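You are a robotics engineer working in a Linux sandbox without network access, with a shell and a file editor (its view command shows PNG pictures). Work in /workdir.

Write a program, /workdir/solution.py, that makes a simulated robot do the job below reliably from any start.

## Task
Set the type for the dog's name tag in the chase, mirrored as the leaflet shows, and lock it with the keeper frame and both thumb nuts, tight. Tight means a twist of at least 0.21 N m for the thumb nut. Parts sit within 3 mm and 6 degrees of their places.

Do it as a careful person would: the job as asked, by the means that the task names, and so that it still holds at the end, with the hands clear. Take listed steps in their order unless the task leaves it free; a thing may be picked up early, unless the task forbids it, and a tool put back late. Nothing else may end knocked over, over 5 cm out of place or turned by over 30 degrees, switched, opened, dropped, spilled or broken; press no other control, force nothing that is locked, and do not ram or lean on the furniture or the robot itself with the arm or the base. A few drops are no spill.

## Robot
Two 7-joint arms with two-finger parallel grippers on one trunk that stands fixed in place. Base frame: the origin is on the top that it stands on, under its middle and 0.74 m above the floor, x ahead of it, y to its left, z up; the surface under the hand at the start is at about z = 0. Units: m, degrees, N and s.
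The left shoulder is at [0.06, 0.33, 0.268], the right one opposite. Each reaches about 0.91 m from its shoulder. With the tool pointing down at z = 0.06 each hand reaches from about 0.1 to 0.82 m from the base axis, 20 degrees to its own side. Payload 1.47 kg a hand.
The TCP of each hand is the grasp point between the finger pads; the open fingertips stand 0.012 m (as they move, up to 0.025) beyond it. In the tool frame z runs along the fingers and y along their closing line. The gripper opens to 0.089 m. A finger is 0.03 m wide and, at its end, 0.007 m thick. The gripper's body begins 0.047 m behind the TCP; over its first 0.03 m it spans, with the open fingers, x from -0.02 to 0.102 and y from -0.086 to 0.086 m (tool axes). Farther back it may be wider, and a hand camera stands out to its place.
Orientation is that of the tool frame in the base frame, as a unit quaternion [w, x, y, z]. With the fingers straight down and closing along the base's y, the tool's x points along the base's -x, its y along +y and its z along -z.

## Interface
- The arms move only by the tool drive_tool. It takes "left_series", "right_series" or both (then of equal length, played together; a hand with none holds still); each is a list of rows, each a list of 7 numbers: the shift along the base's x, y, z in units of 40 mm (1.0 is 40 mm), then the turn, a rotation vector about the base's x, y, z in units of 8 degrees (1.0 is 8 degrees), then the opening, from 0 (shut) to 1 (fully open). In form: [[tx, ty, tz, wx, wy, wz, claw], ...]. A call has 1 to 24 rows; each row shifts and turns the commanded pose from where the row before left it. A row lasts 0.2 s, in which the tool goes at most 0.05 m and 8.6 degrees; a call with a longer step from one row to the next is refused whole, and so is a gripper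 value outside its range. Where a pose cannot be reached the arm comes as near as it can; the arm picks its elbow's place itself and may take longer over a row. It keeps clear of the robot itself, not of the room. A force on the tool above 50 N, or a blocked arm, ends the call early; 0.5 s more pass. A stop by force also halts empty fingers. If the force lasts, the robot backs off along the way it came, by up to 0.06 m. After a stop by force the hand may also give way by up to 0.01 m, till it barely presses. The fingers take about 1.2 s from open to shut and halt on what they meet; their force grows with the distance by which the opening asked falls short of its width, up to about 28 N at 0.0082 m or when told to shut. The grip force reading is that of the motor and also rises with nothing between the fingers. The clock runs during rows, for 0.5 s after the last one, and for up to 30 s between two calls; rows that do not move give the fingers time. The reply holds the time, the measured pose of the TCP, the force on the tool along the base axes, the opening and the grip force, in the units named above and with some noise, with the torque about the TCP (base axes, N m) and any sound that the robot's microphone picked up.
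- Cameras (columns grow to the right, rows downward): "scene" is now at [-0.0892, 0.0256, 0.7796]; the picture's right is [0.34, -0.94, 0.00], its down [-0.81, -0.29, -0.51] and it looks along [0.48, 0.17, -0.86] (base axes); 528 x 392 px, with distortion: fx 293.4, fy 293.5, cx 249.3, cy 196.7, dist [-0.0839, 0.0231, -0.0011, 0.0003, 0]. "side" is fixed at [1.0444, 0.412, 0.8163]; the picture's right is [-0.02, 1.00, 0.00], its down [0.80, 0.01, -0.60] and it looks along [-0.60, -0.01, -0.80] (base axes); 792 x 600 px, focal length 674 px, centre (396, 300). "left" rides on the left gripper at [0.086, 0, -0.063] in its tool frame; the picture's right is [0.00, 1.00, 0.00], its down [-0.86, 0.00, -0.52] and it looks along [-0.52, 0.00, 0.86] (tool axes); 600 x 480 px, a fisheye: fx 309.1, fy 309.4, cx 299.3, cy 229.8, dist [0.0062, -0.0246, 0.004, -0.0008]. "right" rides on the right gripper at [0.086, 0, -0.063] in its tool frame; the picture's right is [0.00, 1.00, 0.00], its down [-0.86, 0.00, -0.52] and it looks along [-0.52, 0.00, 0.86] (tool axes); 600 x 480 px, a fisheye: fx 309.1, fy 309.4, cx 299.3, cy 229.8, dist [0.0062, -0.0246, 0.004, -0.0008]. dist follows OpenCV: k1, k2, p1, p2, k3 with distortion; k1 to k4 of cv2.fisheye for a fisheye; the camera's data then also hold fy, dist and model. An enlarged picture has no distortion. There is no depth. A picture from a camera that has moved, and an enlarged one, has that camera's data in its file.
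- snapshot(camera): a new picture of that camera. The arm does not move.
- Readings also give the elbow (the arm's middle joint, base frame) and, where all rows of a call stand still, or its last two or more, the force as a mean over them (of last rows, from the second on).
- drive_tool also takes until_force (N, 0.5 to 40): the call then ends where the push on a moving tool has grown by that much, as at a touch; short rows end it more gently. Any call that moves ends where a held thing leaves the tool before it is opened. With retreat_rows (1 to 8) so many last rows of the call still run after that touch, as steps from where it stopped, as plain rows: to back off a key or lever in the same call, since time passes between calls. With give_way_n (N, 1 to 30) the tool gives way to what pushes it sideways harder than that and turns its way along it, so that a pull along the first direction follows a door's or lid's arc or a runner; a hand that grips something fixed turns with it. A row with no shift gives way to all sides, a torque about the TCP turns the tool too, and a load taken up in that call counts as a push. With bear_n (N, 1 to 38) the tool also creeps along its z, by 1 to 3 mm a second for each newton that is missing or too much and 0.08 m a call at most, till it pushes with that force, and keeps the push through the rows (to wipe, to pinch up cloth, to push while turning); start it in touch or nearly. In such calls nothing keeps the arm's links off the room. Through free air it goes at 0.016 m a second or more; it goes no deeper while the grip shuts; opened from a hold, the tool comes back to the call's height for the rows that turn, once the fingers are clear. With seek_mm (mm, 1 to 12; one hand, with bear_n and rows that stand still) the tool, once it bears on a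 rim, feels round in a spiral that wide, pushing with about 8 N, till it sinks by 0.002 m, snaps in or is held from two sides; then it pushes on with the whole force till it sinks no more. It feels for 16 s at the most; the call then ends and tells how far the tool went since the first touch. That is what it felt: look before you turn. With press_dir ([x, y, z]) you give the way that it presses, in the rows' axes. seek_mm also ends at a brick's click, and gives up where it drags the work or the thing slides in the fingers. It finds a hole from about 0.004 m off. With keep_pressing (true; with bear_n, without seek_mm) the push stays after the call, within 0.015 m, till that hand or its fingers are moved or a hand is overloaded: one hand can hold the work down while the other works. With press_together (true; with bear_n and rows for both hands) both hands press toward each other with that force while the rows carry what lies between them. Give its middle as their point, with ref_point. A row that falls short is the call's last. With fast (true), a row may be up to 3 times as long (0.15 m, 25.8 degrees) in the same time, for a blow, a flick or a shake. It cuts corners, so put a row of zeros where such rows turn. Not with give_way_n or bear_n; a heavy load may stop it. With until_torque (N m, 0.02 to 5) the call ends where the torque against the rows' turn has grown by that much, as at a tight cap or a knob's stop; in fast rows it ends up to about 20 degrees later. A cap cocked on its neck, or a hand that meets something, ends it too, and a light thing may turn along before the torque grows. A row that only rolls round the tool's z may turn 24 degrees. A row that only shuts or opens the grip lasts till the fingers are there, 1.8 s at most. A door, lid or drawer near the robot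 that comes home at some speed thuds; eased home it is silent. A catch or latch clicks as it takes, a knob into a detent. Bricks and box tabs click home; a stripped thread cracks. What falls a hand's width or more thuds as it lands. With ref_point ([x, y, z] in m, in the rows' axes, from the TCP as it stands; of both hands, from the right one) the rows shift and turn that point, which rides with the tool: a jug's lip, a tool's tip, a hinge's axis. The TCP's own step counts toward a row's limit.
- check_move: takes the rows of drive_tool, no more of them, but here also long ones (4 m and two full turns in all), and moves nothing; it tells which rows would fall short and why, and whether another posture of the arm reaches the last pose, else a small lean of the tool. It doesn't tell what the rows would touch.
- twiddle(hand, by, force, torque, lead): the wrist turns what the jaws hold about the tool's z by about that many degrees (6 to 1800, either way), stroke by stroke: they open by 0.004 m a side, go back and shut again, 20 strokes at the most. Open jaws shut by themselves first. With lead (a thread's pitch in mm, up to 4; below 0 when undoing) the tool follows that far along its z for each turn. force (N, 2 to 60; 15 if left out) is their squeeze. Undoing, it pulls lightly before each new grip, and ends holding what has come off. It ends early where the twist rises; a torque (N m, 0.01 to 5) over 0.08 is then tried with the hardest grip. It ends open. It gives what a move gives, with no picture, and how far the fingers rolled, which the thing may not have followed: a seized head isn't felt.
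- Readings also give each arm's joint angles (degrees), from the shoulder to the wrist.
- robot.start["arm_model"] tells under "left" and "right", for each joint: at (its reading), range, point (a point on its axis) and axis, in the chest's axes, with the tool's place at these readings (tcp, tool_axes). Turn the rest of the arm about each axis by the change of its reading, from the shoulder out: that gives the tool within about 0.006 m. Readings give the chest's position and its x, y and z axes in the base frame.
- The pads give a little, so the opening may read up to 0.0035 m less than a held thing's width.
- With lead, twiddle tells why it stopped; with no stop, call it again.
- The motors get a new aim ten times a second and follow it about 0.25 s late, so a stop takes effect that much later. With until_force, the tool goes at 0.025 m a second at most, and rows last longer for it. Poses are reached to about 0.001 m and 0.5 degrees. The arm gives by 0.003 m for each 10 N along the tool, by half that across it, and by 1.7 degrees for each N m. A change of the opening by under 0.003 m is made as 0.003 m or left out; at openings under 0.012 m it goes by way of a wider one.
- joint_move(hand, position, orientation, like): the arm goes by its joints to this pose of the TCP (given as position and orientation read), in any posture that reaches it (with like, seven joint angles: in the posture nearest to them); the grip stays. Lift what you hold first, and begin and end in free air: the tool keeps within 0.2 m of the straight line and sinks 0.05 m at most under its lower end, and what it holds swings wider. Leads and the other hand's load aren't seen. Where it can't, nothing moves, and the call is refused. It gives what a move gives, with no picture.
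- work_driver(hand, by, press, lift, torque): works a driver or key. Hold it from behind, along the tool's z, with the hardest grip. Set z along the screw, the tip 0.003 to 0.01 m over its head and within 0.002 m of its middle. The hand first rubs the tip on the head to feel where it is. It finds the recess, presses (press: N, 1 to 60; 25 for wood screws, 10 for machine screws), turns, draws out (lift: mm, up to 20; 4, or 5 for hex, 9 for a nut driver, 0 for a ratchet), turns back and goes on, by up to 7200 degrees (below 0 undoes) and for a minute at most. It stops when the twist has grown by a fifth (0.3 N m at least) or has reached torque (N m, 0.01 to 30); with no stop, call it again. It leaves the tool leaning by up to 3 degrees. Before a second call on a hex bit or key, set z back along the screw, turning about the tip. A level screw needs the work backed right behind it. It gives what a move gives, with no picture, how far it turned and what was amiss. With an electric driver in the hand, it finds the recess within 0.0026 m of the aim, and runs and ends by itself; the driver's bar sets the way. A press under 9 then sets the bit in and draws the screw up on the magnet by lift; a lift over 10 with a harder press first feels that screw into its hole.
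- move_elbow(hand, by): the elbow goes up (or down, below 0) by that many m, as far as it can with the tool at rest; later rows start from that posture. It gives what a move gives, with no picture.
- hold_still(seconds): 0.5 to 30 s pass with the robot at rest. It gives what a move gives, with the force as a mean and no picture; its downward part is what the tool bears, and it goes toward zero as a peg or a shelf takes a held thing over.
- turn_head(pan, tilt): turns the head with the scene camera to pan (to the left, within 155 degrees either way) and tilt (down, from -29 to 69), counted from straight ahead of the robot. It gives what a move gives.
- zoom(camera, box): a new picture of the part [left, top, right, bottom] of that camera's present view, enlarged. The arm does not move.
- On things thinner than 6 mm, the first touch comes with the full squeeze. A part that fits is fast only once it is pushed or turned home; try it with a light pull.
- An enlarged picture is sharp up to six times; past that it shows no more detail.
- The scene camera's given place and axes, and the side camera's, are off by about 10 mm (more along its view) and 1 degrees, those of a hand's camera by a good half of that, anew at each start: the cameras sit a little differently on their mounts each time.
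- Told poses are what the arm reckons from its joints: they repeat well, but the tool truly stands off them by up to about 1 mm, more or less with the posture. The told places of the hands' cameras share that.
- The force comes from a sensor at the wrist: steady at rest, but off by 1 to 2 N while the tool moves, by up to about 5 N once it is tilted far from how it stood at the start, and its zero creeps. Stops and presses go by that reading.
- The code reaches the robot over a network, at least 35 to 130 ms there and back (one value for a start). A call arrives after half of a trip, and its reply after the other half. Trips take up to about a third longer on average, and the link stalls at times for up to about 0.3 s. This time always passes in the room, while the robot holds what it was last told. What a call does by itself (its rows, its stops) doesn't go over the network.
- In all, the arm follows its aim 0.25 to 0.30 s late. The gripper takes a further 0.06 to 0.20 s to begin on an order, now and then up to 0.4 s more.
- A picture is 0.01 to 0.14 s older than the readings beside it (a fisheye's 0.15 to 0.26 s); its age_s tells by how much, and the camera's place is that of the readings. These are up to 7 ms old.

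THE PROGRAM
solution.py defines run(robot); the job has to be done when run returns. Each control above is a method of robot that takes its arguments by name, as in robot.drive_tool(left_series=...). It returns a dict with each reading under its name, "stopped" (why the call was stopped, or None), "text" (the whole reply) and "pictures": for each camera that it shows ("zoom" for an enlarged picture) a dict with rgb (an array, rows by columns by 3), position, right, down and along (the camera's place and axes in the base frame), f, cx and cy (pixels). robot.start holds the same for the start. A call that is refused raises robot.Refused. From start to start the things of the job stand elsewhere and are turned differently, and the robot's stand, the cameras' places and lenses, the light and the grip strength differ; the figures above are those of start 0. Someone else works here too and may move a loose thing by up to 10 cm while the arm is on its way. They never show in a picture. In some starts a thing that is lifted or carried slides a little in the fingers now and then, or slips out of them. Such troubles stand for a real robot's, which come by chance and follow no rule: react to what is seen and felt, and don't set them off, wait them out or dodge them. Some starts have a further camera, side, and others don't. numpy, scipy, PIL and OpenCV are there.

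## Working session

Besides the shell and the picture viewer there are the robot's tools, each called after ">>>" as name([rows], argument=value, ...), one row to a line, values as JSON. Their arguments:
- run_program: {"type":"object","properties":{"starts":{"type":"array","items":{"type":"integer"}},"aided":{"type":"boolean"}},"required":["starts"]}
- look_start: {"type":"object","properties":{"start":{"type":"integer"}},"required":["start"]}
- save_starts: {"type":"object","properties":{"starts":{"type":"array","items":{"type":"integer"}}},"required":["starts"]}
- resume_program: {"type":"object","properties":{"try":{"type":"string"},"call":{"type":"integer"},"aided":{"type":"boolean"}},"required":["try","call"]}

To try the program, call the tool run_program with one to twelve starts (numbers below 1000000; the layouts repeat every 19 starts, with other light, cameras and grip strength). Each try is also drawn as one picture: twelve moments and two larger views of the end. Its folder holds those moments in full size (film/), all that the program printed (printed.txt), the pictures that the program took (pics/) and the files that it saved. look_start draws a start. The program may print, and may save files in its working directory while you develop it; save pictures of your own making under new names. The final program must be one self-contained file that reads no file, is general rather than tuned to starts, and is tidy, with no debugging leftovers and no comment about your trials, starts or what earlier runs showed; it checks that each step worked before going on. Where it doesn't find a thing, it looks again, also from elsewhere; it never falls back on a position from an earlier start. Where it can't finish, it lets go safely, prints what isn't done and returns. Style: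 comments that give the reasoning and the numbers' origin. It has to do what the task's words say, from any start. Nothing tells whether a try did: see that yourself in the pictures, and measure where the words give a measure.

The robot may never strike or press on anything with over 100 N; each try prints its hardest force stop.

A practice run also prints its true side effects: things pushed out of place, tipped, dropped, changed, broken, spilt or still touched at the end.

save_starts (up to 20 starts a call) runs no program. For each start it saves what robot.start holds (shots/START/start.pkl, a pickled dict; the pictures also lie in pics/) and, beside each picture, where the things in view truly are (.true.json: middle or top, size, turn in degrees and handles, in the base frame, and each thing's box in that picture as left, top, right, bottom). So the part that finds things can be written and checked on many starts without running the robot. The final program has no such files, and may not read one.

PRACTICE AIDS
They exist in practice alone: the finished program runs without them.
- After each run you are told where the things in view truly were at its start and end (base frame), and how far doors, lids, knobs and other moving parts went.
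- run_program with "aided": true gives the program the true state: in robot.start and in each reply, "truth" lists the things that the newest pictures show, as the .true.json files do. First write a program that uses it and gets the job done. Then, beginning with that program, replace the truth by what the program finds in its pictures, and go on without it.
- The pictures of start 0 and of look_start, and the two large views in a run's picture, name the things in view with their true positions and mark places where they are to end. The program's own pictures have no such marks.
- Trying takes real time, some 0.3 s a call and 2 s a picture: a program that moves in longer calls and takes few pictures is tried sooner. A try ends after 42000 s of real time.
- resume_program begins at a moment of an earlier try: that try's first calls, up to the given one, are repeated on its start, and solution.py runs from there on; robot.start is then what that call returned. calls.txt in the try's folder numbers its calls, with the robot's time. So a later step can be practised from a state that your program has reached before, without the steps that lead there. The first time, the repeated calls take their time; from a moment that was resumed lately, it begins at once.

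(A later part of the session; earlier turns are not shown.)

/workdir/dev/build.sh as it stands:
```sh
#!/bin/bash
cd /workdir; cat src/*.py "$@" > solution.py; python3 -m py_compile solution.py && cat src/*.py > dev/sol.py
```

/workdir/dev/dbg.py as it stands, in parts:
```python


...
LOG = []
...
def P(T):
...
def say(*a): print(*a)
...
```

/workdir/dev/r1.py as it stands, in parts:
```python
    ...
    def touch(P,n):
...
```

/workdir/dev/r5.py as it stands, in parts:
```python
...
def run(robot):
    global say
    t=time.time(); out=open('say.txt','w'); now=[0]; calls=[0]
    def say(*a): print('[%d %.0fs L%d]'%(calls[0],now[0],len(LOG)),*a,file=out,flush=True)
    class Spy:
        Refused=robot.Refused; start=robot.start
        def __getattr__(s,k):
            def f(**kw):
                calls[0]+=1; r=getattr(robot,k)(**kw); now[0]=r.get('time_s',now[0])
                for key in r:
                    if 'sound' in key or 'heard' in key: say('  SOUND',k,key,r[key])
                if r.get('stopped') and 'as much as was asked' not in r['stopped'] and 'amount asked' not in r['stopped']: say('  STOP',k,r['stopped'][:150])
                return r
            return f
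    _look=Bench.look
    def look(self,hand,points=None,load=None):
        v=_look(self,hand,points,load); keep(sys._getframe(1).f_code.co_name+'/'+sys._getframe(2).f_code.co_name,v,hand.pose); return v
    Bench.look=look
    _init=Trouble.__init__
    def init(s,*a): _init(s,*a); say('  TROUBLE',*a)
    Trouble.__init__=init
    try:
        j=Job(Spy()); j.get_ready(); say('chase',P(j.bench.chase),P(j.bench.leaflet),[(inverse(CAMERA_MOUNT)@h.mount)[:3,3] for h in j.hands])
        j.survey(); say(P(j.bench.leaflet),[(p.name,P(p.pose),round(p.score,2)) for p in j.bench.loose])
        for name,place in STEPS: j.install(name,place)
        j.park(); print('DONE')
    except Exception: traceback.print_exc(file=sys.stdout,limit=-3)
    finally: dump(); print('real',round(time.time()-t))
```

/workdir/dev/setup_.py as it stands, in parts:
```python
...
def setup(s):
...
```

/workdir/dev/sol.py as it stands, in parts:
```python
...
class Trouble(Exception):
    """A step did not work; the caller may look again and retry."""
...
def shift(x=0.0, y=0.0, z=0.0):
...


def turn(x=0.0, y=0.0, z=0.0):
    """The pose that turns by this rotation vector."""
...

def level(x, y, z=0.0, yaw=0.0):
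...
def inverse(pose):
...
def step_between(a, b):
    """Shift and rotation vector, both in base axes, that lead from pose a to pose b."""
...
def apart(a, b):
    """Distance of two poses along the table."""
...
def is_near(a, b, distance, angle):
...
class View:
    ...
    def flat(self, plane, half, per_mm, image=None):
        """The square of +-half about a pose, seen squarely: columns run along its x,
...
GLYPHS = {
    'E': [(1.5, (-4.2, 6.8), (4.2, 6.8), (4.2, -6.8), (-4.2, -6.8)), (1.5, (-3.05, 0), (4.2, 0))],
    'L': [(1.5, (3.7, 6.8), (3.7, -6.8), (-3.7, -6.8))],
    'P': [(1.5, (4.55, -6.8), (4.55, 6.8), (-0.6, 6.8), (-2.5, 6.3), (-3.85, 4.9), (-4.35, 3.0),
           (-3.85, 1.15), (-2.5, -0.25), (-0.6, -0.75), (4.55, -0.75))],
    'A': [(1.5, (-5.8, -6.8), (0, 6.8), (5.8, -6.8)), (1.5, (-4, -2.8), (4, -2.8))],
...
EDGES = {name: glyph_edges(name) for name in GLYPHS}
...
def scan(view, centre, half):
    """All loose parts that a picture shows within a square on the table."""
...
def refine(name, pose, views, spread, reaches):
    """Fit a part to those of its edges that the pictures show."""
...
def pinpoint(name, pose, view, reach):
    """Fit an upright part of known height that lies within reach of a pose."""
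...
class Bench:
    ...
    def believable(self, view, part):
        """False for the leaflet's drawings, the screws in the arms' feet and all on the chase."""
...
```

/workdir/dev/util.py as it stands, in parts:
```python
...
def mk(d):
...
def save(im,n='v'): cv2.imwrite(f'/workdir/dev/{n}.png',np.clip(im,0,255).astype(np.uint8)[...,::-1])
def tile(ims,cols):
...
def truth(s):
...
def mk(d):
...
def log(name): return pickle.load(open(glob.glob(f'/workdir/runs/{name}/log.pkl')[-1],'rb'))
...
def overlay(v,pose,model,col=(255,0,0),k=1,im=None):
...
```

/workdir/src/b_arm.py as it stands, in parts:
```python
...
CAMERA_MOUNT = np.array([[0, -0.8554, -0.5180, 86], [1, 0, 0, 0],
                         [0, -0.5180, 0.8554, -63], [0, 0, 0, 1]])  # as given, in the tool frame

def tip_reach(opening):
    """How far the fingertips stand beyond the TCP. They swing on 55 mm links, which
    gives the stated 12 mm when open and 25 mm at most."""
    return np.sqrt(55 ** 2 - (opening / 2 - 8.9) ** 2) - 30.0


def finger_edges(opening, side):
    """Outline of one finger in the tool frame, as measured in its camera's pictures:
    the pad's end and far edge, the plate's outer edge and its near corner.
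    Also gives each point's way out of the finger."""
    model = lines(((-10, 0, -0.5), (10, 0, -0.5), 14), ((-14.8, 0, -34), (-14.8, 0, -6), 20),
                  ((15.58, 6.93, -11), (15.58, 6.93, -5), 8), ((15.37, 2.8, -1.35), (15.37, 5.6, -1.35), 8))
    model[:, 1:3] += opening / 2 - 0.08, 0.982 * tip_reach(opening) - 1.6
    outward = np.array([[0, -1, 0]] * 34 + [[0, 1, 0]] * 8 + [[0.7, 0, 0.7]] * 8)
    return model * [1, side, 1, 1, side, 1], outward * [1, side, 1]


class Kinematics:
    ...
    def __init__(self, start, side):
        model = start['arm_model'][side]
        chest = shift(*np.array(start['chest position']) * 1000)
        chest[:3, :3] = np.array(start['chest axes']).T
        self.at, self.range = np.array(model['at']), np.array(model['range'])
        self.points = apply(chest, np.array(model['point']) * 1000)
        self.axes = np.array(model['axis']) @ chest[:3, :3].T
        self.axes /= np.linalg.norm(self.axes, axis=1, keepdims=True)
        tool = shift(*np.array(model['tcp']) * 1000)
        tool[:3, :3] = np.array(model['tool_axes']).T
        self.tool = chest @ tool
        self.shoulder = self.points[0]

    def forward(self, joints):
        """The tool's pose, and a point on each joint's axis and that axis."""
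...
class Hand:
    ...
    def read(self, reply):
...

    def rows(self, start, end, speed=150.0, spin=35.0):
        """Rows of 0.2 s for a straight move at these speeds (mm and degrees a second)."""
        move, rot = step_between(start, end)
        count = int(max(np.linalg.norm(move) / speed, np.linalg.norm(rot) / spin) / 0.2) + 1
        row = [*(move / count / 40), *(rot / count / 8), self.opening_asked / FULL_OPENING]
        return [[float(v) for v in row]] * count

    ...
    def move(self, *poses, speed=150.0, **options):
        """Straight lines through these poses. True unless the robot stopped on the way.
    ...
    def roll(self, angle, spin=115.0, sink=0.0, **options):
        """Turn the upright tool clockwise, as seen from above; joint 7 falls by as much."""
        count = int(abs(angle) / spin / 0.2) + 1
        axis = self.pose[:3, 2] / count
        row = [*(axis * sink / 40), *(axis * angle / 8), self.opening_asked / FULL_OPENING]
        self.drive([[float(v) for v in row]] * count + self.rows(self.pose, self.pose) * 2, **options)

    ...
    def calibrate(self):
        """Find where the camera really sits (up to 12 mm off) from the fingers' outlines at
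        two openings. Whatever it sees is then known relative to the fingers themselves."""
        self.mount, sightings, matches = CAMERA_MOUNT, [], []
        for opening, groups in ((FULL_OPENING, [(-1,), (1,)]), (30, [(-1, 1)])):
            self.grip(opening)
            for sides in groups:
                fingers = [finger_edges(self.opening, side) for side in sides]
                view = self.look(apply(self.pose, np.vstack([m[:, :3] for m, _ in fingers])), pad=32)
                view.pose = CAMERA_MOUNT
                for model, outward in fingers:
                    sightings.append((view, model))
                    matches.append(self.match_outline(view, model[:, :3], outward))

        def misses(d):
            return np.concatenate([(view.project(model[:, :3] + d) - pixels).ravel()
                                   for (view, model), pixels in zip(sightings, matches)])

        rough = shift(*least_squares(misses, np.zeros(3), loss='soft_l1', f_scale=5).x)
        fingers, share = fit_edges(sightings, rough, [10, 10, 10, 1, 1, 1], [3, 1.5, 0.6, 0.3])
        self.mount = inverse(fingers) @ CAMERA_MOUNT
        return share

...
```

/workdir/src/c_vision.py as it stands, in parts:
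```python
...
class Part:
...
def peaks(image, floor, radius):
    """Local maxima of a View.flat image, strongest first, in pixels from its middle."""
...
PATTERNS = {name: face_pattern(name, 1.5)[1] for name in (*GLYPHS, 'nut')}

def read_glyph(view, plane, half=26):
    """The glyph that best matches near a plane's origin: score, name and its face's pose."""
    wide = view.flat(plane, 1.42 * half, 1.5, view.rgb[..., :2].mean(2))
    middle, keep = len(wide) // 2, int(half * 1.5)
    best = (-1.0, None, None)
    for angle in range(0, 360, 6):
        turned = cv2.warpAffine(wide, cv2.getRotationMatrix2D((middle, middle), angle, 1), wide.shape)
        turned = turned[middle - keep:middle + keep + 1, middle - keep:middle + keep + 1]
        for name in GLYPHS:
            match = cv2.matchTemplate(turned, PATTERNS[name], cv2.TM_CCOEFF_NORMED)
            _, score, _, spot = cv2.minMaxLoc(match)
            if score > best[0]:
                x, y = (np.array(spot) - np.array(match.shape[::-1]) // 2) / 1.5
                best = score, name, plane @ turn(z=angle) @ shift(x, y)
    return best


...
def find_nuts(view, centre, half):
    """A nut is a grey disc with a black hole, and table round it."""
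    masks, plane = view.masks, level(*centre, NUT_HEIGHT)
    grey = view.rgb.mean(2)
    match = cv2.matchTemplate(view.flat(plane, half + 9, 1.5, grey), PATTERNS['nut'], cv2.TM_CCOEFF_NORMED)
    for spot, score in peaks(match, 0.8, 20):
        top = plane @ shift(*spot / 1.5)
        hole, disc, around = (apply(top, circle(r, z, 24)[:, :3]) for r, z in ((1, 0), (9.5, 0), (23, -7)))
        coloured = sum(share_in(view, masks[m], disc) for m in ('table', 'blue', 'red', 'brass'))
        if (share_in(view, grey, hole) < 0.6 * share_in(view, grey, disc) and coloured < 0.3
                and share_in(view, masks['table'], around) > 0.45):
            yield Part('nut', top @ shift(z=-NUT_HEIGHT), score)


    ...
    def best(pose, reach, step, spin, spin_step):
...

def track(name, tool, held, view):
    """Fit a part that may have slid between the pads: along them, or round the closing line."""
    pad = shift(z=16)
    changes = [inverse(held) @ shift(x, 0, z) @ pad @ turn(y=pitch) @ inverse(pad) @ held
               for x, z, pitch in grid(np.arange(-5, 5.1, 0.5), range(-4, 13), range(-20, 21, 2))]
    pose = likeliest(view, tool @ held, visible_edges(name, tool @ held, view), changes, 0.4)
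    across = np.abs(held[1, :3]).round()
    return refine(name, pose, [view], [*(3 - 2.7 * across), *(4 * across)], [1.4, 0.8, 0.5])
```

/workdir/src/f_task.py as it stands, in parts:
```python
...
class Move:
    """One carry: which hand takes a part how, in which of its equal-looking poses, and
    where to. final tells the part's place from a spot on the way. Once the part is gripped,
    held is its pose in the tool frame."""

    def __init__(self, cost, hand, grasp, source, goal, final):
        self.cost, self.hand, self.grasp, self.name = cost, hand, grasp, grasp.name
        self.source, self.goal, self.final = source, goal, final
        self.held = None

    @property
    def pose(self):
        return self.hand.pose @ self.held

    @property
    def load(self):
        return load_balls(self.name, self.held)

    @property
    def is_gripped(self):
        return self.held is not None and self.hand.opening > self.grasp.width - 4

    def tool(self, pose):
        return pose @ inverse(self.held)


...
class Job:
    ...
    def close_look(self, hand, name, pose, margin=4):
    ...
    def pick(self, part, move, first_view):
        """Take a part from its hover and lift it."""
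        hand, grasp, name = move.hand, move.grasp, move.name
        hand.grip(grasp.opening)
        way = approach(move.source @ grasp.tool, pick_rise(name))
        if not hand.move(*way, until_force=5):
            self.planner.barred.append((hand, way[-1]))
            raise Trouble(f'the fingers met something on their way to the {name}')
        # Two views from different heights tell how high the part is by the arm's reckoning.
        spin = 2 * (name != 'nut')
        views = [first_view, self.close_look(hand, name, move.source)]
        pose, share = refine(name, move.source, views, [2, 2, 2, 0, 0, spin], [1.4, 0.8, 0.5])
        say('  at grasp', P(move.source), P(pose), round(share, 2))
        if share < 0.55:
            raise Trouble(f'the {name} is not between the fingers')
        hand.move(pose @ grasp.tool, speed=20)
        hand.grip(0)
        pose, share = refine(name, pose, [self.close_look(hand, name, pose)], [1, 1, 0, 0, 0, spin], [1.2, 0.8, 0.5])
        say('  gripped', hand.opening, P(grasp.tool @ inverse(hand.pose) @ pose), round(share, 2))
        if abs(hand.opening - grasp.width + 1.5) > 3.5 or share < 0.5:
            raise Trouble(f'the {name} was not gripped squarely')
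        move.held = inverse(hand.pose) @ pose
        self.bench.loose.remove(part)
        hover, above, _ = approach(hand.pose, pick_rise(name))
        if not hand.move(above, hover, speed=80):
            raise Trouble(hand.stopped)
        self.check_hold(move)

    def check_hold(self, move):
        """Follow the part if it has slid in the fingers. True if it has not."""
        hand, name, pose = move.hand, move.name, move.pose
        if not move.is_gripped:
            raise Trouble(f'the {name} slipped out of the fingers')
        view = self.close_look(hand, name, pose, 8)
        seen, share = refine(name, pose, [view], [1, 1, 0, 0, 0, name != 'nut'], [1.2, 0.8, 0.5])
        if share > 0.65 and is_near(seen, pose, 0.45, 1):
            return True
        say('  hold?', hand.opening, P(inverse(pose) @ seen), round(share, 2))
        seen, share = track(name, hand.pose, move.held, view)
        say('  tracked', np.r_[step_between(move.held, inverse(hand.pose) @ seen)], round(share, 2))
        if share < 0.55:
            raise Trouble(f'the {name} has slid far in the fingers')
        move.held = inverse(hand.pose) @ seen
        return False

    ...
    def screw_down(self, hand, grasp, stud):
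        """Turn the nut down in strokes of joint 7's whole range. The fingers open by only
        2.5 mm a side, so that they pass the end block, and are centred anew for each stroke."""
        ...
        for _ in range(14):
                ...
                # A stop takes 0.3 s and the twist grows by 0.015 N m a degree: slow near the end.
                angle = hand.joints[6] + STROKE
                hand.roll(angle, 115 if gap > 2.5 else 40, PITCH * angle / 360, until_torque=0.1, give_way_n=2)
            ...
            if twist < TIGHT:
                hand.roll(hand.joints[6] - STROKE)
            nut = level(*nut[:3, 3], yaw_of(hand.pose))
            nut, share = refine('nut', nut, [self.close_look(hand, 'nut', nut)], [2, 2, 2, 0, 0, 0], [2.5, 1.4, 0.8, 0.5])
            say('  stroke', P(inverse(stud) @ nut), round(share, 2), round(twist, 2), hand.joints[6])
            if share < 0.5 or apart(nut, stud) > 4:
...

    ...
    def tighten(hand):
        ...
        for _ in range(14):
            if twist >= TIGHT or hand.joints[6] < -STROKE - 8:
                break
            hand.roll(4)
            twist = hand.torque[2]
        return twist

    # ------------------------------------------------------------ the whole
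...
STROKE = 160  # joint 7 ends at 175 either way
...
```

View /workdir/dev/v.png

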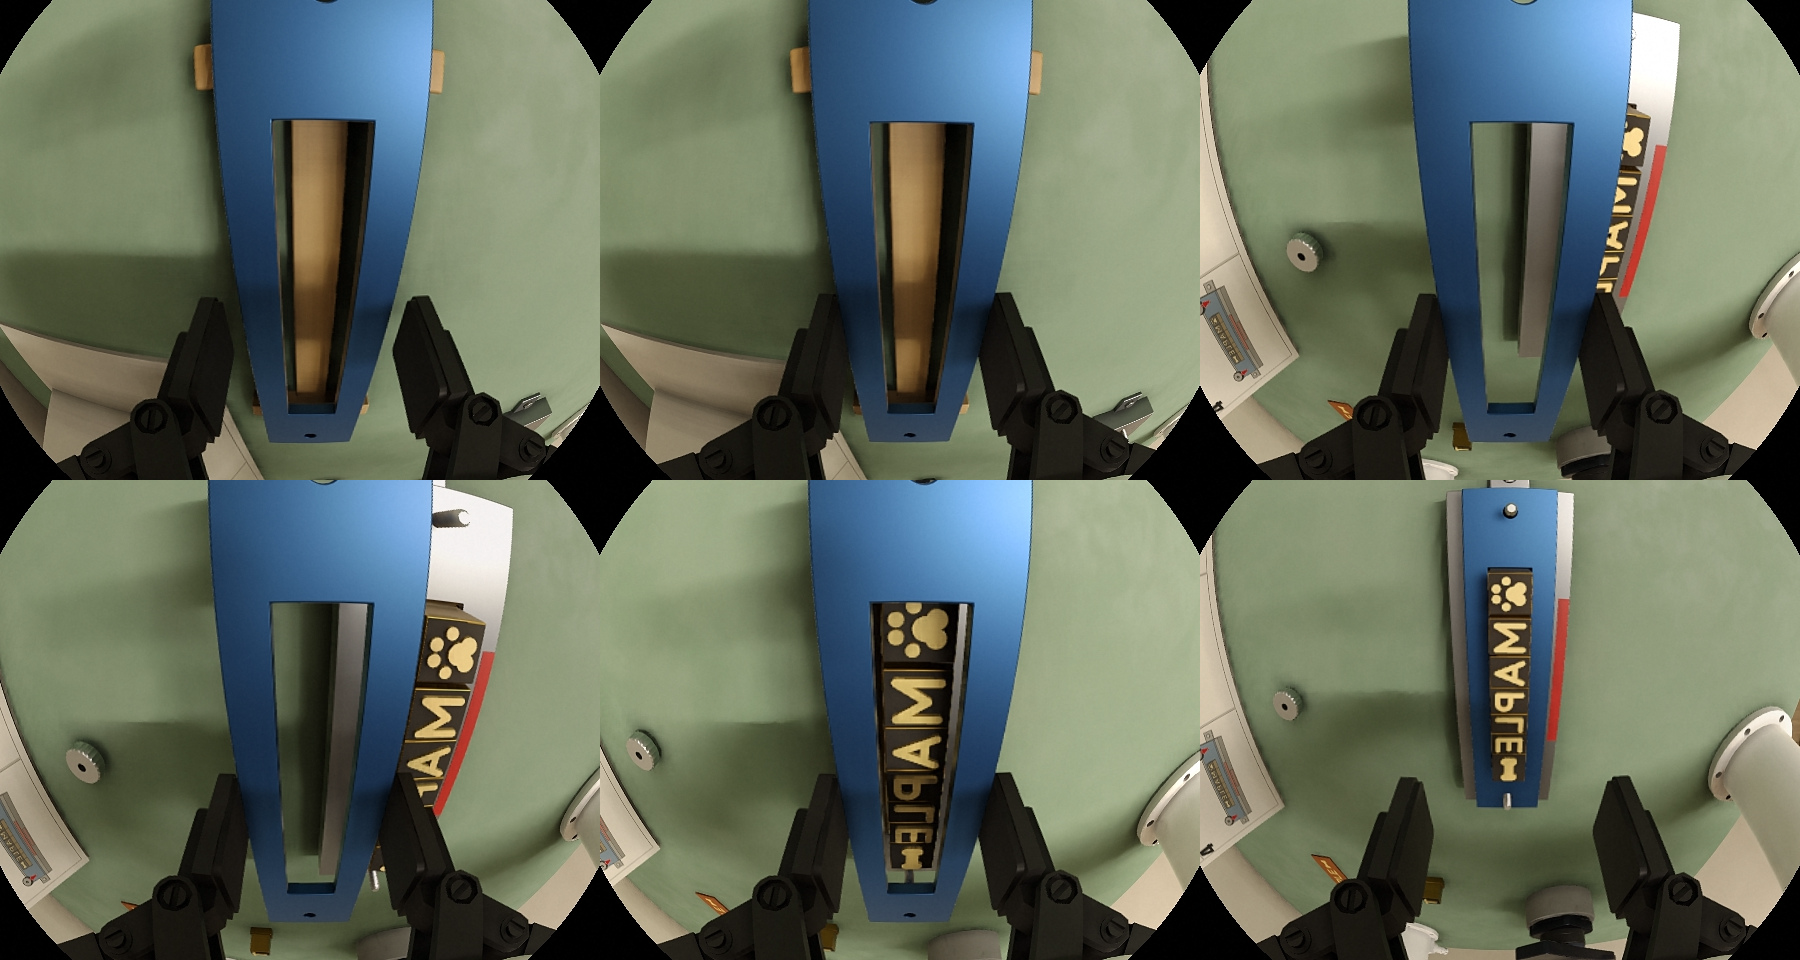

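```bash
cd /workdir/dev; cat > t.py <<'E'
from util import *
C=shift(0.5,0,1.7)@shift(z=15)@turn(y=0.6)@shift(z=-15)
def mk2(e):
    v=mk(e[1]); v.pose=e[2]@C@inverse(e[2])@v.pose; return v
for run,s in (('021_start23',23),('021_start27',27)):
    L=log(run); tr=truth(s)
    for i,(n,d,T) in enumerate(L):
        if n=='close_look/pick' and L[i-1][0].startswith('look_round'):
            name,pose=min([(a,b) for a,b in tr if a in GLYPHS or a in('nut','keeper')],key=lambda t:apart(t[1],T))
            if apart(pose,T)>15: continue
            vs=[mk2(L[i-1]),mk2(L[i])]
            if name!='keeper': p,_=pinpoint(name,pose,vs[1],4)
            else: p=pose
            p,sh=refine(name,p,vs,[2,2,2,0,0,2*(name!='nut')],[2.5,1.4,.8,.5])
            print(s,name,(T[:3,:3].T@(p[:3,3]-pose[:3,3]))*[1,1,-1],round(sh,2))
L=log('021_start27'); k=[b for a,b in truth(27) if a=='keeper'][0]
for i in (78,79,80):
    v=mk2(L[i]); p,sh=refine('keeper',k,[v],[3,3,3,1,1,2],[3,1.5,.8,.5]); print(i,np.r_[step_between(k,p)],sh)
held=inverse(L[80][2])@p; ims=[]
for i in (80,81,82,84,86,87,89):
    v=mk2(L[i]); p0=L[i][2]@held; p,sh=refine('keeper',p0,[v],[3,1,3,0,2,1],[1.5,.8,.5]); print(i,np.r_[step_between(np.eye(4),inverse(p0)@p)],sh)
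    if i in(80,86): ims.append(overlay(v,p,EDGES['keeper'],k=1.5))
save(tile(ims,2))
E
python3 t.py
```

```text
23 bone [0.63 0.21 0.19] 1.0
23 E [-0.13 -0.22 -0.17] 1.0
23 L [ 0.49  0.32 -0.05] 1.0
23 P [0.6  0.32 0.18] 0.94
23 A [0.18 0.37 0.2 ] 1.0
23 M [-1.39 -0.23 -0.97] 0.99
27 bone [ 0.08 -0.15 -0.4 ] 0.97
27 E [ 0.43  0.48 -0.52] 1.0
27 L [ 0.46 -0.28 -0.06] 0.99
27 P [-0.54 -0.05 -0.18] 1.0
27 A [-0.68 -0.01  0.16] 1.0
27 M [0.22 0.28 0.01] 0.96
27 paw [-0.82  0.07 -0.25] 0.95
27 keeper [ 0.77 -0.13 -1.  ] 0.91
27 nut [-0.18  0.28 -0.47] 1.0
27 nut [ 0.04 -0.19 -0.3 ] 0.99
78 [ 0.68 -0.44 -1.85  0.51  0.31 -0.31] 0.9573170731707317
79 [ 0.45 -0.49 -1.06  2.09 -2.18 -0.25] 0.9097222222222222
80 [ 0.29 -0.36 -1.19  1.89 -1.94 -0.69] 0.9104477611940298
80 [-0.   -0.   -0.01 -0.    0.01 -0.  ] 0.9104477611940298
81 [-0.27  0.15 -0.04 -0.   -0.07  0.06] 0.9626865671641791
82 [-0.15  0.08  0.22 -0.   -0.18 -0.01] 0.8805970149253731
84 [ 0.2   0.08  0.22  0.   -0.17  0.01] 0.8955223880597015
86 [ 0.13  0.04  0.06 -0.   -0.1  -0.  ] 0.9253731343283582
87 [ 0.27  0.1   0.17  0.   -0.36 -0.03] 0.8432835820895522
89 [ 0.3   0.02  0.02  0.   -0.05 -0.07] 0.6865671641791045
```

View /workdir/dev/v.png

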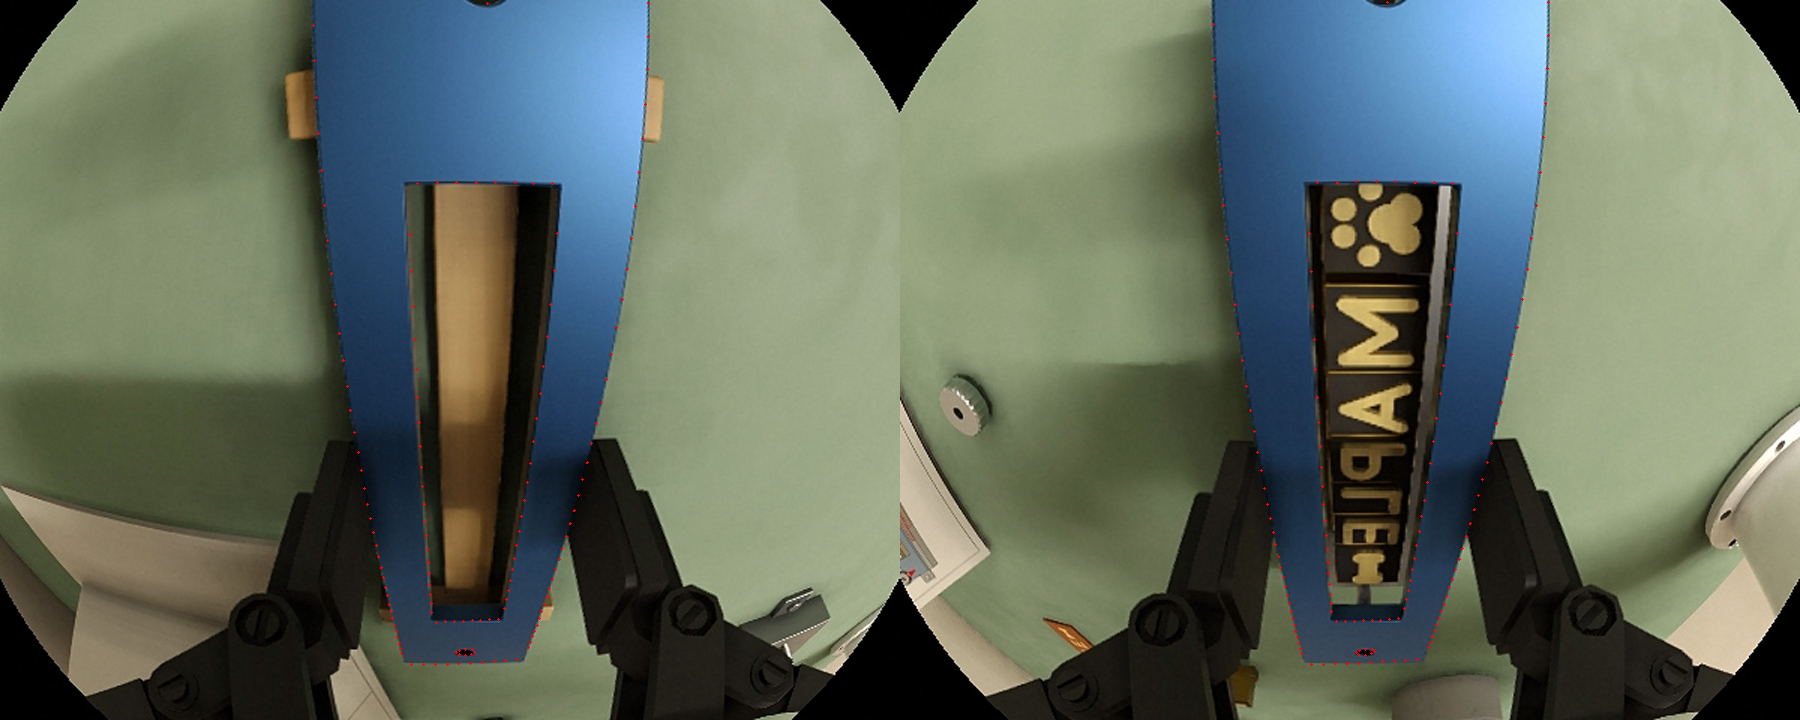

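```bash
cd /workdir/dev; sed -n 2p ../runs/021_start23/say.txt; sed -n 2p ../runs/021_start22/say.txt; cat > t.py <<'E'
from setup_ import *
L=log('021_start23')
H,room,b=setup(4)
print([(n,P(T)) for n,T in truth(4)])
b.chase=level(519.9,-69.7,22.7,0.1)
for i,(n,d,T) in enumerate(L):
    if n.startswith('look_round') and d.get('lens')=='fisheye':
        v=mk(d); print(i,[(p.name,P(p.pose),round(p.score,2)) for p in scan(v,T[:2,3],140) if b.believable(v,p)])
E
python3 t.py
```

```text
[105 58s L1] (619.9 126.3 0.0 -1.0) [('keeper', '(810.0 -6.9 12.0 145.7)', 1.0), ('bone', '(318.5 1.1 0.0 -84.0)', 0.99), ('nut', '(482.7 41.3 0.0 0.0)', 0.99), ('P', '(366.7 33.5 0.0 -144.0)', 0.98), ('A', '(318.7 60.8 0.0 -36.0)', 0.98), ('nut', '(720.7 -193.3 0.0 0.0)', 0.98), ('L', '(425.8 17.8 0.0 -108.0)', 0.98), ('M', '(201.0 -164.4 0.0 60.0)', 0.98), ('paw', '(248.3 0.3 0.0 0.0)', 0.98), ('T', '(206.3 25.7 0.0 0.0)', 0.98), ('E', '(411.9 -156.7 0.0 -48.0)', 0.96)]
[275 152s L1] (556.7 89.4 0.0 -135.1) [('keeper', '(282.0 77.1 12.0 33.4)', 1.0), ('E', '(743.1 346.3 0.0 -24.0)', 1.0), ('T', '(343.9 90.3 0.0 -156.0)', 1.0), ('nut', '(327.3 -88.7 0.0 0.0)', 0.99), ('bone', '(558.6 326.7 0.0 12.0)', 0.98), ('nut', '(72.0 -46.0 0.0 0.0)', 0.97), ('paw', '(451.1 103.3 0.0 -126.0)', 0.97), ('P', '(432.2 192.6 0.0 138.0)', 0.97), ('A', '(340.7 351.7 0.0 -108.0)', 0.96), ('M', '(504.4 526.9 0.0 108.0)', 0.96), ('L', '(648.2 401.4 0.0 42.0)', 0.84)]
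[('paw', '(255.0 -1.0 0.0 0.0)'), ('M', '(208.0 -162.0 0.0 60.0)'), ('A', '(322.0 60.0 0.0 -34.0)'), ('P', '(373.0 35.0 0.0 -141.0)'), ('L', '(429.0 17.0 0.0 -108.0)'), ('E', '(416.0 -159.0 0.0 -50.0)'), ('bone', '(325.0 3.0 0.0 98.0)'), ('keeper', '(814.0 -8.0 12.0 -34.0)'), ('nut', '(727.0 -191.0 0.0 -145.0)'), ('nut', '(490.0 39.0 0.0 -136.0)'), ('leaflet', '(623.0 222.0 0.0 -1.0)'), ('T', '(213.0 27.0 0.0 2.0)'), ('leather name tag', '(160.0 192.0 0.0 6.0)')]
1 [('T', '(211.4 29.4 0.0 0.0)', 0.87), ('P', '(373.4 37.4 0.0 -144.0)', 0.93), ('A', '(321.7 62.8 0.0 -36.0)', 0.84), ('L', '(429.1 18.8 0.0 -108.0)', 0.9), ('paw', '(254.7 1.1 0.0 0.0)', 0.93), ('bone', '(324.6 4.1 0.0 96.0)', 0.97)]
12 [('E', '(415.4 -157.6 0.0 -48.0)', 0.93)]
23 [('A', '(321.5 62.0 0.0 -36.0)', 0.89), ('L', '(429.1 18.3 0.0 -108.0)', 0.93), ('P', '(373.0 36.9 0.0 -138.0)', 0.94)]
34 [('E', '(207.3 177.0 0.0 30.0)', 1.0), ('P', '(374.1 36.2 0.0 -138.0)', 0.92), ('A', '(322.9 60.8 0.0 -36.0)', 0.97), ('E', '(222.8 2.6 0.0 126.0)', 1.0), ('E', '(247.1 -15.8 0.0 174.0)', 1.0)]
45 [('L', '(213.2 28.4 0.0 -174.0)', 0.86), ('A', '(320.4 60.8 0.0 -36.0)', 0.94)]
56 [('M', '(206.5 -164.4 0.0 60.0)', 0.95)]
```

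```bash
cd /workdir; python3 - <<'E'
import re
def sub(f,a,b,n=1):
    s=open(f).read(); assert s.count(a)>=1,(f,a); assert n!=1 or s.count(a)==1,(f,a,s.count(a)); open(f,'w').write(s.replace(a,b))
f='src/c_vision.py'
sub(f,'''def read_glyph(view''','''def match(image, name):
    """Normalised correlation with a part's top. A chequer of 2 grey levels is laid over
    the picture, so that featureless patches score nothing."""
    chequer = np.indices(image.shape).sum(0) % 2 * 4 - 2
    return cv2.matchTemplate(image + chequer.astype(np.float32), PATTERNS[name], cv2.TM_CCOEFF_NORMED)


def read_glyph(view''')
sub(f,'''            match = cv2.matchTemplate(turned, PATTERNS[name], cv2.TM_CCOEFF_NORMED)
            _, score, _, spot = cv2.minMaxLoc(match)
            if score > best[0]:
                x, y = (np.array(spot) - np.array(match.shape[::-1]) // 2) / 1.5''','''            scores = match(turned, name)
            _, score, _, spot = cv2.minMaxLoc(scores)
            if score > best[0]:
                x, y = (np.array(spot) - np.array(scores.shape[::-1]) // 2) / 1.5''')
sub(f,'''    match = cv2.matchTemplate(view.flat(plane, half + 9, 1.5, grey), PATTERNS['nut'], cv2.TM_CCOEFF_NORMED)
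    for spot, score in peaks(match, 0.8, 20):''','''    for spot, score in peaks(match(view.flat(plane, half + 9, 1.5, grey), 'nut'), 0.8, 20):''')
f='src/b_arm.py'
sub(f,"0.982 * tip_reach(opening) - 1.6","0.982 * tip_reach(opening) - 1.6")
sub(f,"self.mount = inverse(fingers) @ CAMERA_MOUNT","self.mount = OUTLINE_BIAS @ inverse(fingers) @ CAMERA_MOUNT")
sub(f,'''

def tip_reach''','''# What the fit to the fingers' rounded outlines lacks, measured against the level chase and by touch.
OUTLINE_BIAS = shift(0.5, 0, 16.7) @ turn(y=0.6) @ shift(z=-15)


def tip_reach''')
sub(f,'''        self.shoulder = self.points[0]
''','''        self.shoulder = self.points[0]
        self.roll_sense = np.sign(self.axes[6] @ self.tool[:3, 2])  # the two arms count it oppositely
''')
sub(f,'''    def rows(self''','''    @property
    def wound(self):
        """How far joint 7 is turned clockwise, as seen from behind the tool."""
        return self.joints[6] * self.kinematics.roll_sense

    def rows(self''')
sub(f,"as seen from above; joint 7 falls by as much.","as seen from above.")
f='src/f_task.py'
sub(f,"angle = hand.joints[6] + STROKE","angle = STROKE - hand.wound")
sub(f,"hand.roll(hand.joints[6] - STROKE)","hand.roll(-STROKE - hand.wound)")
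sub(f,"hand.joints[6] < -STROKE - 8","hand.wound > STROKE + 8")
sub(f,"round(twist, 2), hand.joints[6])","round(twist, 2), hand.wound)")
sub(f,"            twist = hand.torque[2]\n","            twist = hand.torque[2]\n            say('    tw', hand.torque, hand.force)\n")
sub(f,'''        views = [first_view, self.close_look(hand, name, move.source)]
        pose, share = refine(name, move.source, views, [2, 2, 2, 0, 0, spin], [1.4, 0.8, 0.5])
        say('  at grasp', P(move.source), P(pose), round(share, 2))
        if share < 0.55:
''','''        views = [first_view, self.close_look(hand, name, move.source)]
        pose, _ = refine(name, move.source, views, [2, 2, 2, 0, 0, spin], [1.4, 0.8, 0.5])
        pose, share = refine(name, pose, views[1:], [1, 1, 0, 0, 0, spin], [0.8, 0.5])
        say('  at grasp', P(move.source), P(pose), round(share, 2))
        if share < 0.6:
''')
sub(f,"pose, share = refine(name, pose, [self.close_look(hand, name, pose)], [1, 1, 0, 0, 0, spin], [1.2, 0.8, 0.5])","pose, share = refit(name, pose, self.close_look(hand, name, pose))")
sub(f,'''seen, share = refine(name, pose, [view], [1, 1, 0, 0, 0, name != 'nut'], [1.2, 0.8, 0.5])
        if share > 0.65 and is_near(seen, pose, 0.45, 1):''','''seen, share = refit(name, pose, view)
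        if share > 0.65 and is_near(seen, pose, 0.6, 1):''')
sub('src/c_vision.py','''def track(name''','''def refit(name, pose, view):
    """Fit a gripped part that has hardly moved. One picture does not tell the height of a
    small part, but it tells the long keeper's, and how that hangs."""
    spread = {'keeper': [2, 1, 2, 0, 1, 1], 'nut': [1, 1, 0, 0, 0, 0]}.get(name, [1, 1, 0, 0, 0, 2])
    return refine(name, pose, [view], spread, [1.2, 0.8, 0.5])


def track(name''')
sub('dev/r5.py',"    _init=Trouble.__init__\n","""    _init=Trouble.__init__
    global snap
    def snap(job): say('  loose',[(p.name,P(p.pose),round(p.score,2)) for p in job.bench.loose])
""")
E
dev/build.sh dev/dbg.py dev/r5.py
```

```text
(no output)
```

>>> run_program(starts=[28,29,30,31,32,33])

```text
start 28: the program ran to its end; ended at 817 s after 637 calls; force stops 0; side effects: none; picture: runs/022_start28/film.png
truly, at the start (base frame, m): paw block middle [0.676, 0.34, 0.018], turned 118.0 degrees; letter m block middle [0.452, 0.14, 0.018], turned -85.0 degrees; letter a block middle [0.544, 0.512, 0.018], turned -33.0 degrees; letter p block middle [0.785, 0.477, 0.018], turned -40.0 degrees; letter l block middle [0.491, 0.178, 0.018], turned -44.0 degrees; letter e block middle [0.545, 0.222, 0.018], turned 128.0 degrees; bone block middle [0.566, 0.337, 0.018], turned -143.0 degrees; keeper frame middle [0.186, 0.009, 0.016], turned -140.0 degrees; thumb nut middle [0.366, 0.11, 0.007], turned 131.0 degrees; thumb nut middle [0.127, 0.136, 0.007], turned 171.0 degrees; leaflet middle [0.553, -0.01, 0.133], turned -145.0 degrees; frame rest middle [0.186, 0.009, 0.006], turned -140.0 degrees; letter t block middle [0.646, 0.396, 0.018], turned -133.0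 degrees
truly, at the end (base frame, m): paw block middle [0.323, 0.208, 0.03], turned -135.0 degrees; letter m block middle [0.338, 0.223, 0.03], turned -135.0 degrees; letter a block middle [0.352, 0.237, 0.03], turned -135.0 degrees; letter p block middle [0.365, 0.25, 0.03], turned -135.0 degrees; letter l block middle [0.376, 0.261, 0.03], turned -135.0 degrees; letter e block middle [0.387, 0.271, 0.03], turned -135.0 degrees; bone block middle [0.401, 0.285, 0.03], turned -135.0 degrees; keeper frame middle [0.362, 0.247, 0.026], turned -135.0 degrees; thumb nut middle [0.432, 0.316, 0.037], turned -11.0 degrees; thumb nut middle [0.292, 0.176, 0.037], turned 165.0 degrees
DONE
real 1719

start 29: the program ran to its end; ended at 190 s after 184 calls; force stops 0; side effects: none; picture: runs/022_start29/film.png
truly, at the start (base frame, m): paw block middle [0.277, -0.056, 0.018], turned 119.0 degrees; letter m block middle [0.074, 0.136, 0.018], turned -34.0 degrees; letter a block middle [0.386, -0.079, 0.018], turned 162.0 degrees; letter p block middle [0.517, -0.208, 0.018], turned -34.0 degrees; letter l block middle [0.336, 0.05, 0.018], turned 132.0 degrees; letter e block middle [0.164, 0.023, 0.018], turned 180.0 degrees; bone block middle [0.111, 0.041, 0.018], turned 53.0 degrees; keeper frame middle [0.55, -0.363, 0.016], turned -32.0 degrees; thumb nut middle [0.372, -0.134, 0.007], turned -56.0 degrees; thumb nut middle [0.452, -0.137, 0.007], turned 118.0 degrees; leaflet middle [0.559, 0.059, 0.133], turned -47.0 degrees; letter t block middle [0.17, 0.081, 0.018], turned -43.0 degrees; frame rest middle [0.55, -0.363, 0.006], turned -32.0 degrees; leather name tag middle [0.249, 0.235, 0.002], turned -39.0 degrees
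truly, at the end (base frame, m): paw block middle [0.277, -0.056, 0.018], turned 119.0 degrees; letter m block middle [0.074, 0.136, 0.018], turned -34.0 degrees; letter a block middle [0.386, -0.079, 0.018], turned 162.0 degrees; letter p block middle [0.517, -0.208, 0.018], turned -34.0 degrees; letter l block middle [0.336, 0.05, 0.018], turned 132.0 degrees; letter e block middle [0.164, 0.023, 0.018], turned 180.0 degrees; bone block middle [0.111, 0.041, 0.018], turned 53.0 degrees; keeper frame middle [0.55, -0.363, 0.016], turned -32.0 degrees; thumb nut middle [0.372, -0.134, 0.007], turned -56.0 degrees; thumb nut middle [0.452, -0.137, 0.007], turned 118.0 degrees; letter t block middle [0.17, 0.081, 0.018], turned -43.0 degrees; leather name tag middle [0.249, 0.235, 0.002], turned -39.0 degrees; leaflet middle [0.559, 0.059, 0.133], turned -47.0 degrees
bone: the bone is not where it was seen
bone: the bone is not where it was seen
bone: the bone is not where it was seen
bone: the bone is not where it was seen
bone: the bone is not where it was seen
bone: the bone is not where it was seen
bone: the bone is not where it was seen
bone: the bone is not where it was seen
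Traceback (most recent call last):
  File "solution.py", line 1705, in run
    for name,place in STEPS: j.install(name,place)
                             ~~~~~~~~~^^^^^^^^^^^^
  File "solution.py", line 1650, in install
    raise Trouble(f'the {name} could not be put in its place')
<run_path>.Trouble: the bone could not be put in its place
real 391

start 30: the program ran to its end; ended at 874 s after 704 calls; force stops 0; side effects: die nut is still touched; picture: runs/022_start30/film.png
truly, at the start (base frame, m): paw block middle [0.23, 0.081, 0.018], turned -102.0 degrees; letter m block middle [0.204, -0.036, 0.018], turned -130.0 degrees; letter a block middle [0.173, 0.14, 0.018], turned -110.0 degrees; letter p block middle [0.339, -0.043, 0.018], turned -152.0 degrees; letter l block middle [0.111, 0.028, 0.018], turned 174.0 degrees; letter e block middle [0.115, -0.11, 0.018], turned 55.0 degrees; bone block middle [0.258, -0.023, 0.018], turned -66.0 degrees; keeper frame middle [0.608, -0.329, 0.016], turned -42.0 degrees; thumb nut middle [0.555, -0.439, 0.007], turned 5.0 degrees; thumb nut middle [0.398, -0.158, 0.007], turned -80.0 degrees; leaflet middle [0.508, 0.028, 0.133], turned -40.0 degrees; frame rest middle [0.608, -0.329, 0.006], turned -42.0 degrees; letter t block middle [0.17, 0.081, 0.018], turned -43.0 degrees; leather name tag middle [0.249, 0.235, 0.002], turned -39.0 degrees
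truly, at the end (base frame, m): paw block middle [0.359, -0.243, 0.03], turned -45.0 degrees; letter m block middle [0.344, -0.228, 0.03], turned -45.0 degrees; letter a block middle [0.33, -0.214, 0.03], turned -45.0 degrees; letter p block middle [0.317, -0.201, 0.03], turned -45.0 degrees; letter l block middle [0.306, -0.19, 0.03], turned -45.0 degrees; letter e block middle [0.296, -0.18, 0.03], turned -45.0 degrees; bone block middle [0.282, -0.166, 0.03], turned -45.0 degrees; keeper frame middle [0.32, -0.203, 0.026], turned 135.0 degrees; thumb nut middle [0.234, -0.146, 0.072], turned -36.0 degrees; thumb nut middle [0.249, -0.133, 0.037], turned -95.0 degrees; letter t block middle [0.17, 0.081, 0.018], turned -43.0 degrees; leaflet middle [0.508, 0.028, 0.133], turned -40.0 degrees; leather name tag middle [0.249, 0.235, 0.002], turned -39.0 degrees; frame rest middle [0.608, -0.329, 0.006], turned -42.0 degrees
nut: the nut does not come tight
nut: the stud is not seen clearly
nut: the stud is not seen clearly
nut: the stud is not seen clearly
nut: the stud is not seen clearly
nut: the stud is not seen clearly
nut: the stud is not seen clearly
nut: the stud is not seen clearly
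Traceback (most recent call last):
  File "solution.py", line 1705, in run
    for name,place in STEPS: j.install(name,place)
                             ~~~~~~~~~^^^^^^^^^^^^
  File "solution.py", line 1650, in install
    raise Trouble(f'the {name} could not be put in its place')
<run_path>.Trouble: the nut could not be put in its place
real 1917

start 31: the program ran to its end; ended at 798 s after 620 calls; force stops 0; side effects: none; picture: runs/022_start31/film.png
truly, at the start (base frame, m): paw block middle [0.314, -0.083, 0.018], turned 128.0 degrees; letter m block middle [0.395, -0.112, 0.018], turned 49.0 degrees; letter a block middle [0.235, -0.069, 0.018], turned 151.0 degrees; letter p block middle [0.253, -0.235, 0.018], turned -115.0 degrees; letter l block middle [0.274, 0.029, 0.018], turned -98.0 degrees; letter e block middle [0.131, -0.032, 0.018], turned -149.0 degrees; bone block middle [0.202, -0.183, 0.018], turned -129.0 degrees; keeper frame middle [0.647, -0.355, 0.016], turned -12.0 degrees; thumb nut middle [0.448, -0.226, 0.007], turned 42.0 degrees; thumb nut middle [0.45, -0.355, 0.007], turned -32.0 degrees; leaflet middle [0.575, 0.01, 0.133], turned -48.0 degrees; letter t block middle [0.17, 0.081, 0.018], turned -43.0 degrees; leather name tag middle [0.249, 0.235, 0.002], turned -39.0 degrees
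truly, at the end (base frame, m): paw block middle [0.36, -0.244, 0.03], turned -45.0 degrees; letter m block middle [0.343, -0.227, 0.03], turned -45.0 degrees; letter a block middle [0.329, -0.213, 0.03], turned -45.0 degrees; letter p block middle [0.316, -0.2, 0.03], turned -45.0 degrees; letter l block middle [0.305, -0.189, 0.03], turned -45.0 degrees; letter e block middle [0.295, -0.179, 0.03], turned -45.0 degrees; bone block middle [0.281, -0.164, 0.03], turned -45.0 degrees; keeper frame middle [0.319, -0.203, 0.026], turned -45.0 degrees; thumb nut middle [0.249, -0.133, 0.037], turned -10.0 degrees; thumb nut middle [0.39, -0.274, 0.037], turned -53.0 degrees
DONE
real 1787

start 32: the program ran to its end; ended at 779 s after 584 calls; force stops 0; side effects: none; picture: runs/022_start32/film.png
truly, at the start (base frame, m): paw block middle [0.376, -0.139, 0.018], turned -155.0 degrees; letter m block middle [0.13, 0.129, 0.018], turned 21.0 degrees; letter a block middle [0.313, 0.087, 0.018], turned -161.0 degrees; letter p block middle [0.301, -0.08, 0.018], turned -89.0 degrees; letter l block middle [0.19, 0.124, 0.018], turned 94.0 degrees; letter e block middle [0.338, -0.053, 0.018], turned 172.0 degrees; bone block middle [0.195, -0.016, 0.018], turned 71.0 degrees; keeper frame middle [0.65, -0.287, 0.016], turned -39.0 degrees; thumb nut middle [0.487, -0.144, 0.007], turned -55.0 degrees; thumb nut middle [0.598, -0.479, 0.007], turned -156.0 degrees; leaflet middle [0.572, 0.046, 0.133], turned -48.0 degrees; leather name tag middle [0.249, 0.235, 0.002], turned -39.0 degrees; letter t block middle [0.17, 0.081, 0.018], turned -43.0 degrees; frame rest middle [0.65, -0.287, 0.006], turned -39.0 degrees
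truly, at the end (base frame, m): paw block middle [0.359, -0.243, 0.03], turned -45.0 degrees; letter m block middle [0.343, -0.227, 0.03], turned -45.0 degrees; letter a block middle [0.329, -0.213, 0.03], turned -45.0 degrees; letter p block middle [0.316, -0.2, 0.03], turned -45.0 degrees; letter l block middle [0.305, -0.189, 0.03], turned -45.0 degrees; letter e block middle [0.295, -0.179, 0.03], turned -45.0 degrees; bone block middle [0.281, -0.164, 0.03], turned -45.0 degrees; keeper frame middle [0.32, -0.203, 0.026], turned 135.0 degrees; thumb nut middle [0.249, -0.133, 0.037], turned -106.0 degrees; thumb nut middle [0.39, -0.274, 0.037], turned 144.0 degrees
bone: the bone is not seen clearly
DONE
real 1721

start 33: the program ran to its end; ended at 922 s after 724 calls; force stops 0; side effects: die nut is still touched; picture: runs/022_start33/film.png
truly, at the start (base frame, m): paw block middle [0.629, 0.009, 0.018], turned 146.0 degrees; letter m block middle [0.287, -0.213, 0.018], turned -44.0 degrees; letter a block middle [0.341, -0.154, 0.018], turned 176.0 degrees; letter p block middle [0.459, 0.01, 0.018], turned -25.0 degrees; letter l block middle [0.522, -0.119, 0.018], turned -11.0 degrees; letter e block middle [0.413, -0.081, 0.018], turned -167.0 degrees; bone block middle [0.494, 0.133, 0.018], turned 3.0 degrees; keeper frame middle [0.82, 0.032, 0.016], turned 6.0 degrees; thumb nut middle [0.545, 0.021, 0.007], turned -156.0 degrees; thumb nut middle [0.893, -0.189, 0.007], turned 109.0 degrees; letter t block middle [0.313, 0.027, 0.018], turned 2.0 degrees; leather name tag middle [0.26, 0.192, 0.002], turned 6.0 degrees
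truly, at the end (base frame, m): paw block middle [0.677, -0.068, 0.03], turned 0.0 degrees; letter m block middle [0.653, -0.068, 0.03], turned -1.0 degrees; letter a block middle [0.633, -0.068, 0.03], turned 0.0 degrees; letter p block middle [0.615, -0.068, 0.03], turned 0.0 degrees; letter l block middle [0.6, -0.068, 0.03], turned 0.0 degrees; letter e block middle [0.585, -0.068, 0.03], turned 0.0 degrees; bone block middle [0.565, -0.068, 0.03], turned 180.0 degrees; keeper frame middle [0.62, -0.067, 0.026], turned 0.0 degrees; thumb nut middle [0.52, -0.068, 0.037], turned -166.0 degrees; thumb nut middle [0.519, -0.089, 0.072], turned 105.0 degrees; letter t block middle [0.313, 0.027, 0.018], turned 2.0 degrees; frame rest middle [0.82, 0.032, 0.006], turned 6.0 degrees; leather name tag middle [0.26, 0.192, 0.002], turned 6.0 degrees; leaflet middle [0.756, 0.246, 0.133], turned -8.0 degrees
nut: the nut does not come tight
nut: the stud is not seen clearly
nut: the stud is not seen clearly
nut: the stud is not seen clearly
nut: the stud is not seen clearly
nut: the stud is not seen clearly
nut: the stud is not seen clearly
Traceback (most recent call last):
  File "solution.py", line 1705, in run
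    for name,place in STEPS: j.install(name,place)
                             ~~~~~~~~~^^^^^^^^^^^^
  File "solution.py", line 1650, in install
    raise Trouble(f'the {name} could not be put in its place')
<run_path>.Trouble: the nut could not be put in its place
real 1914
```

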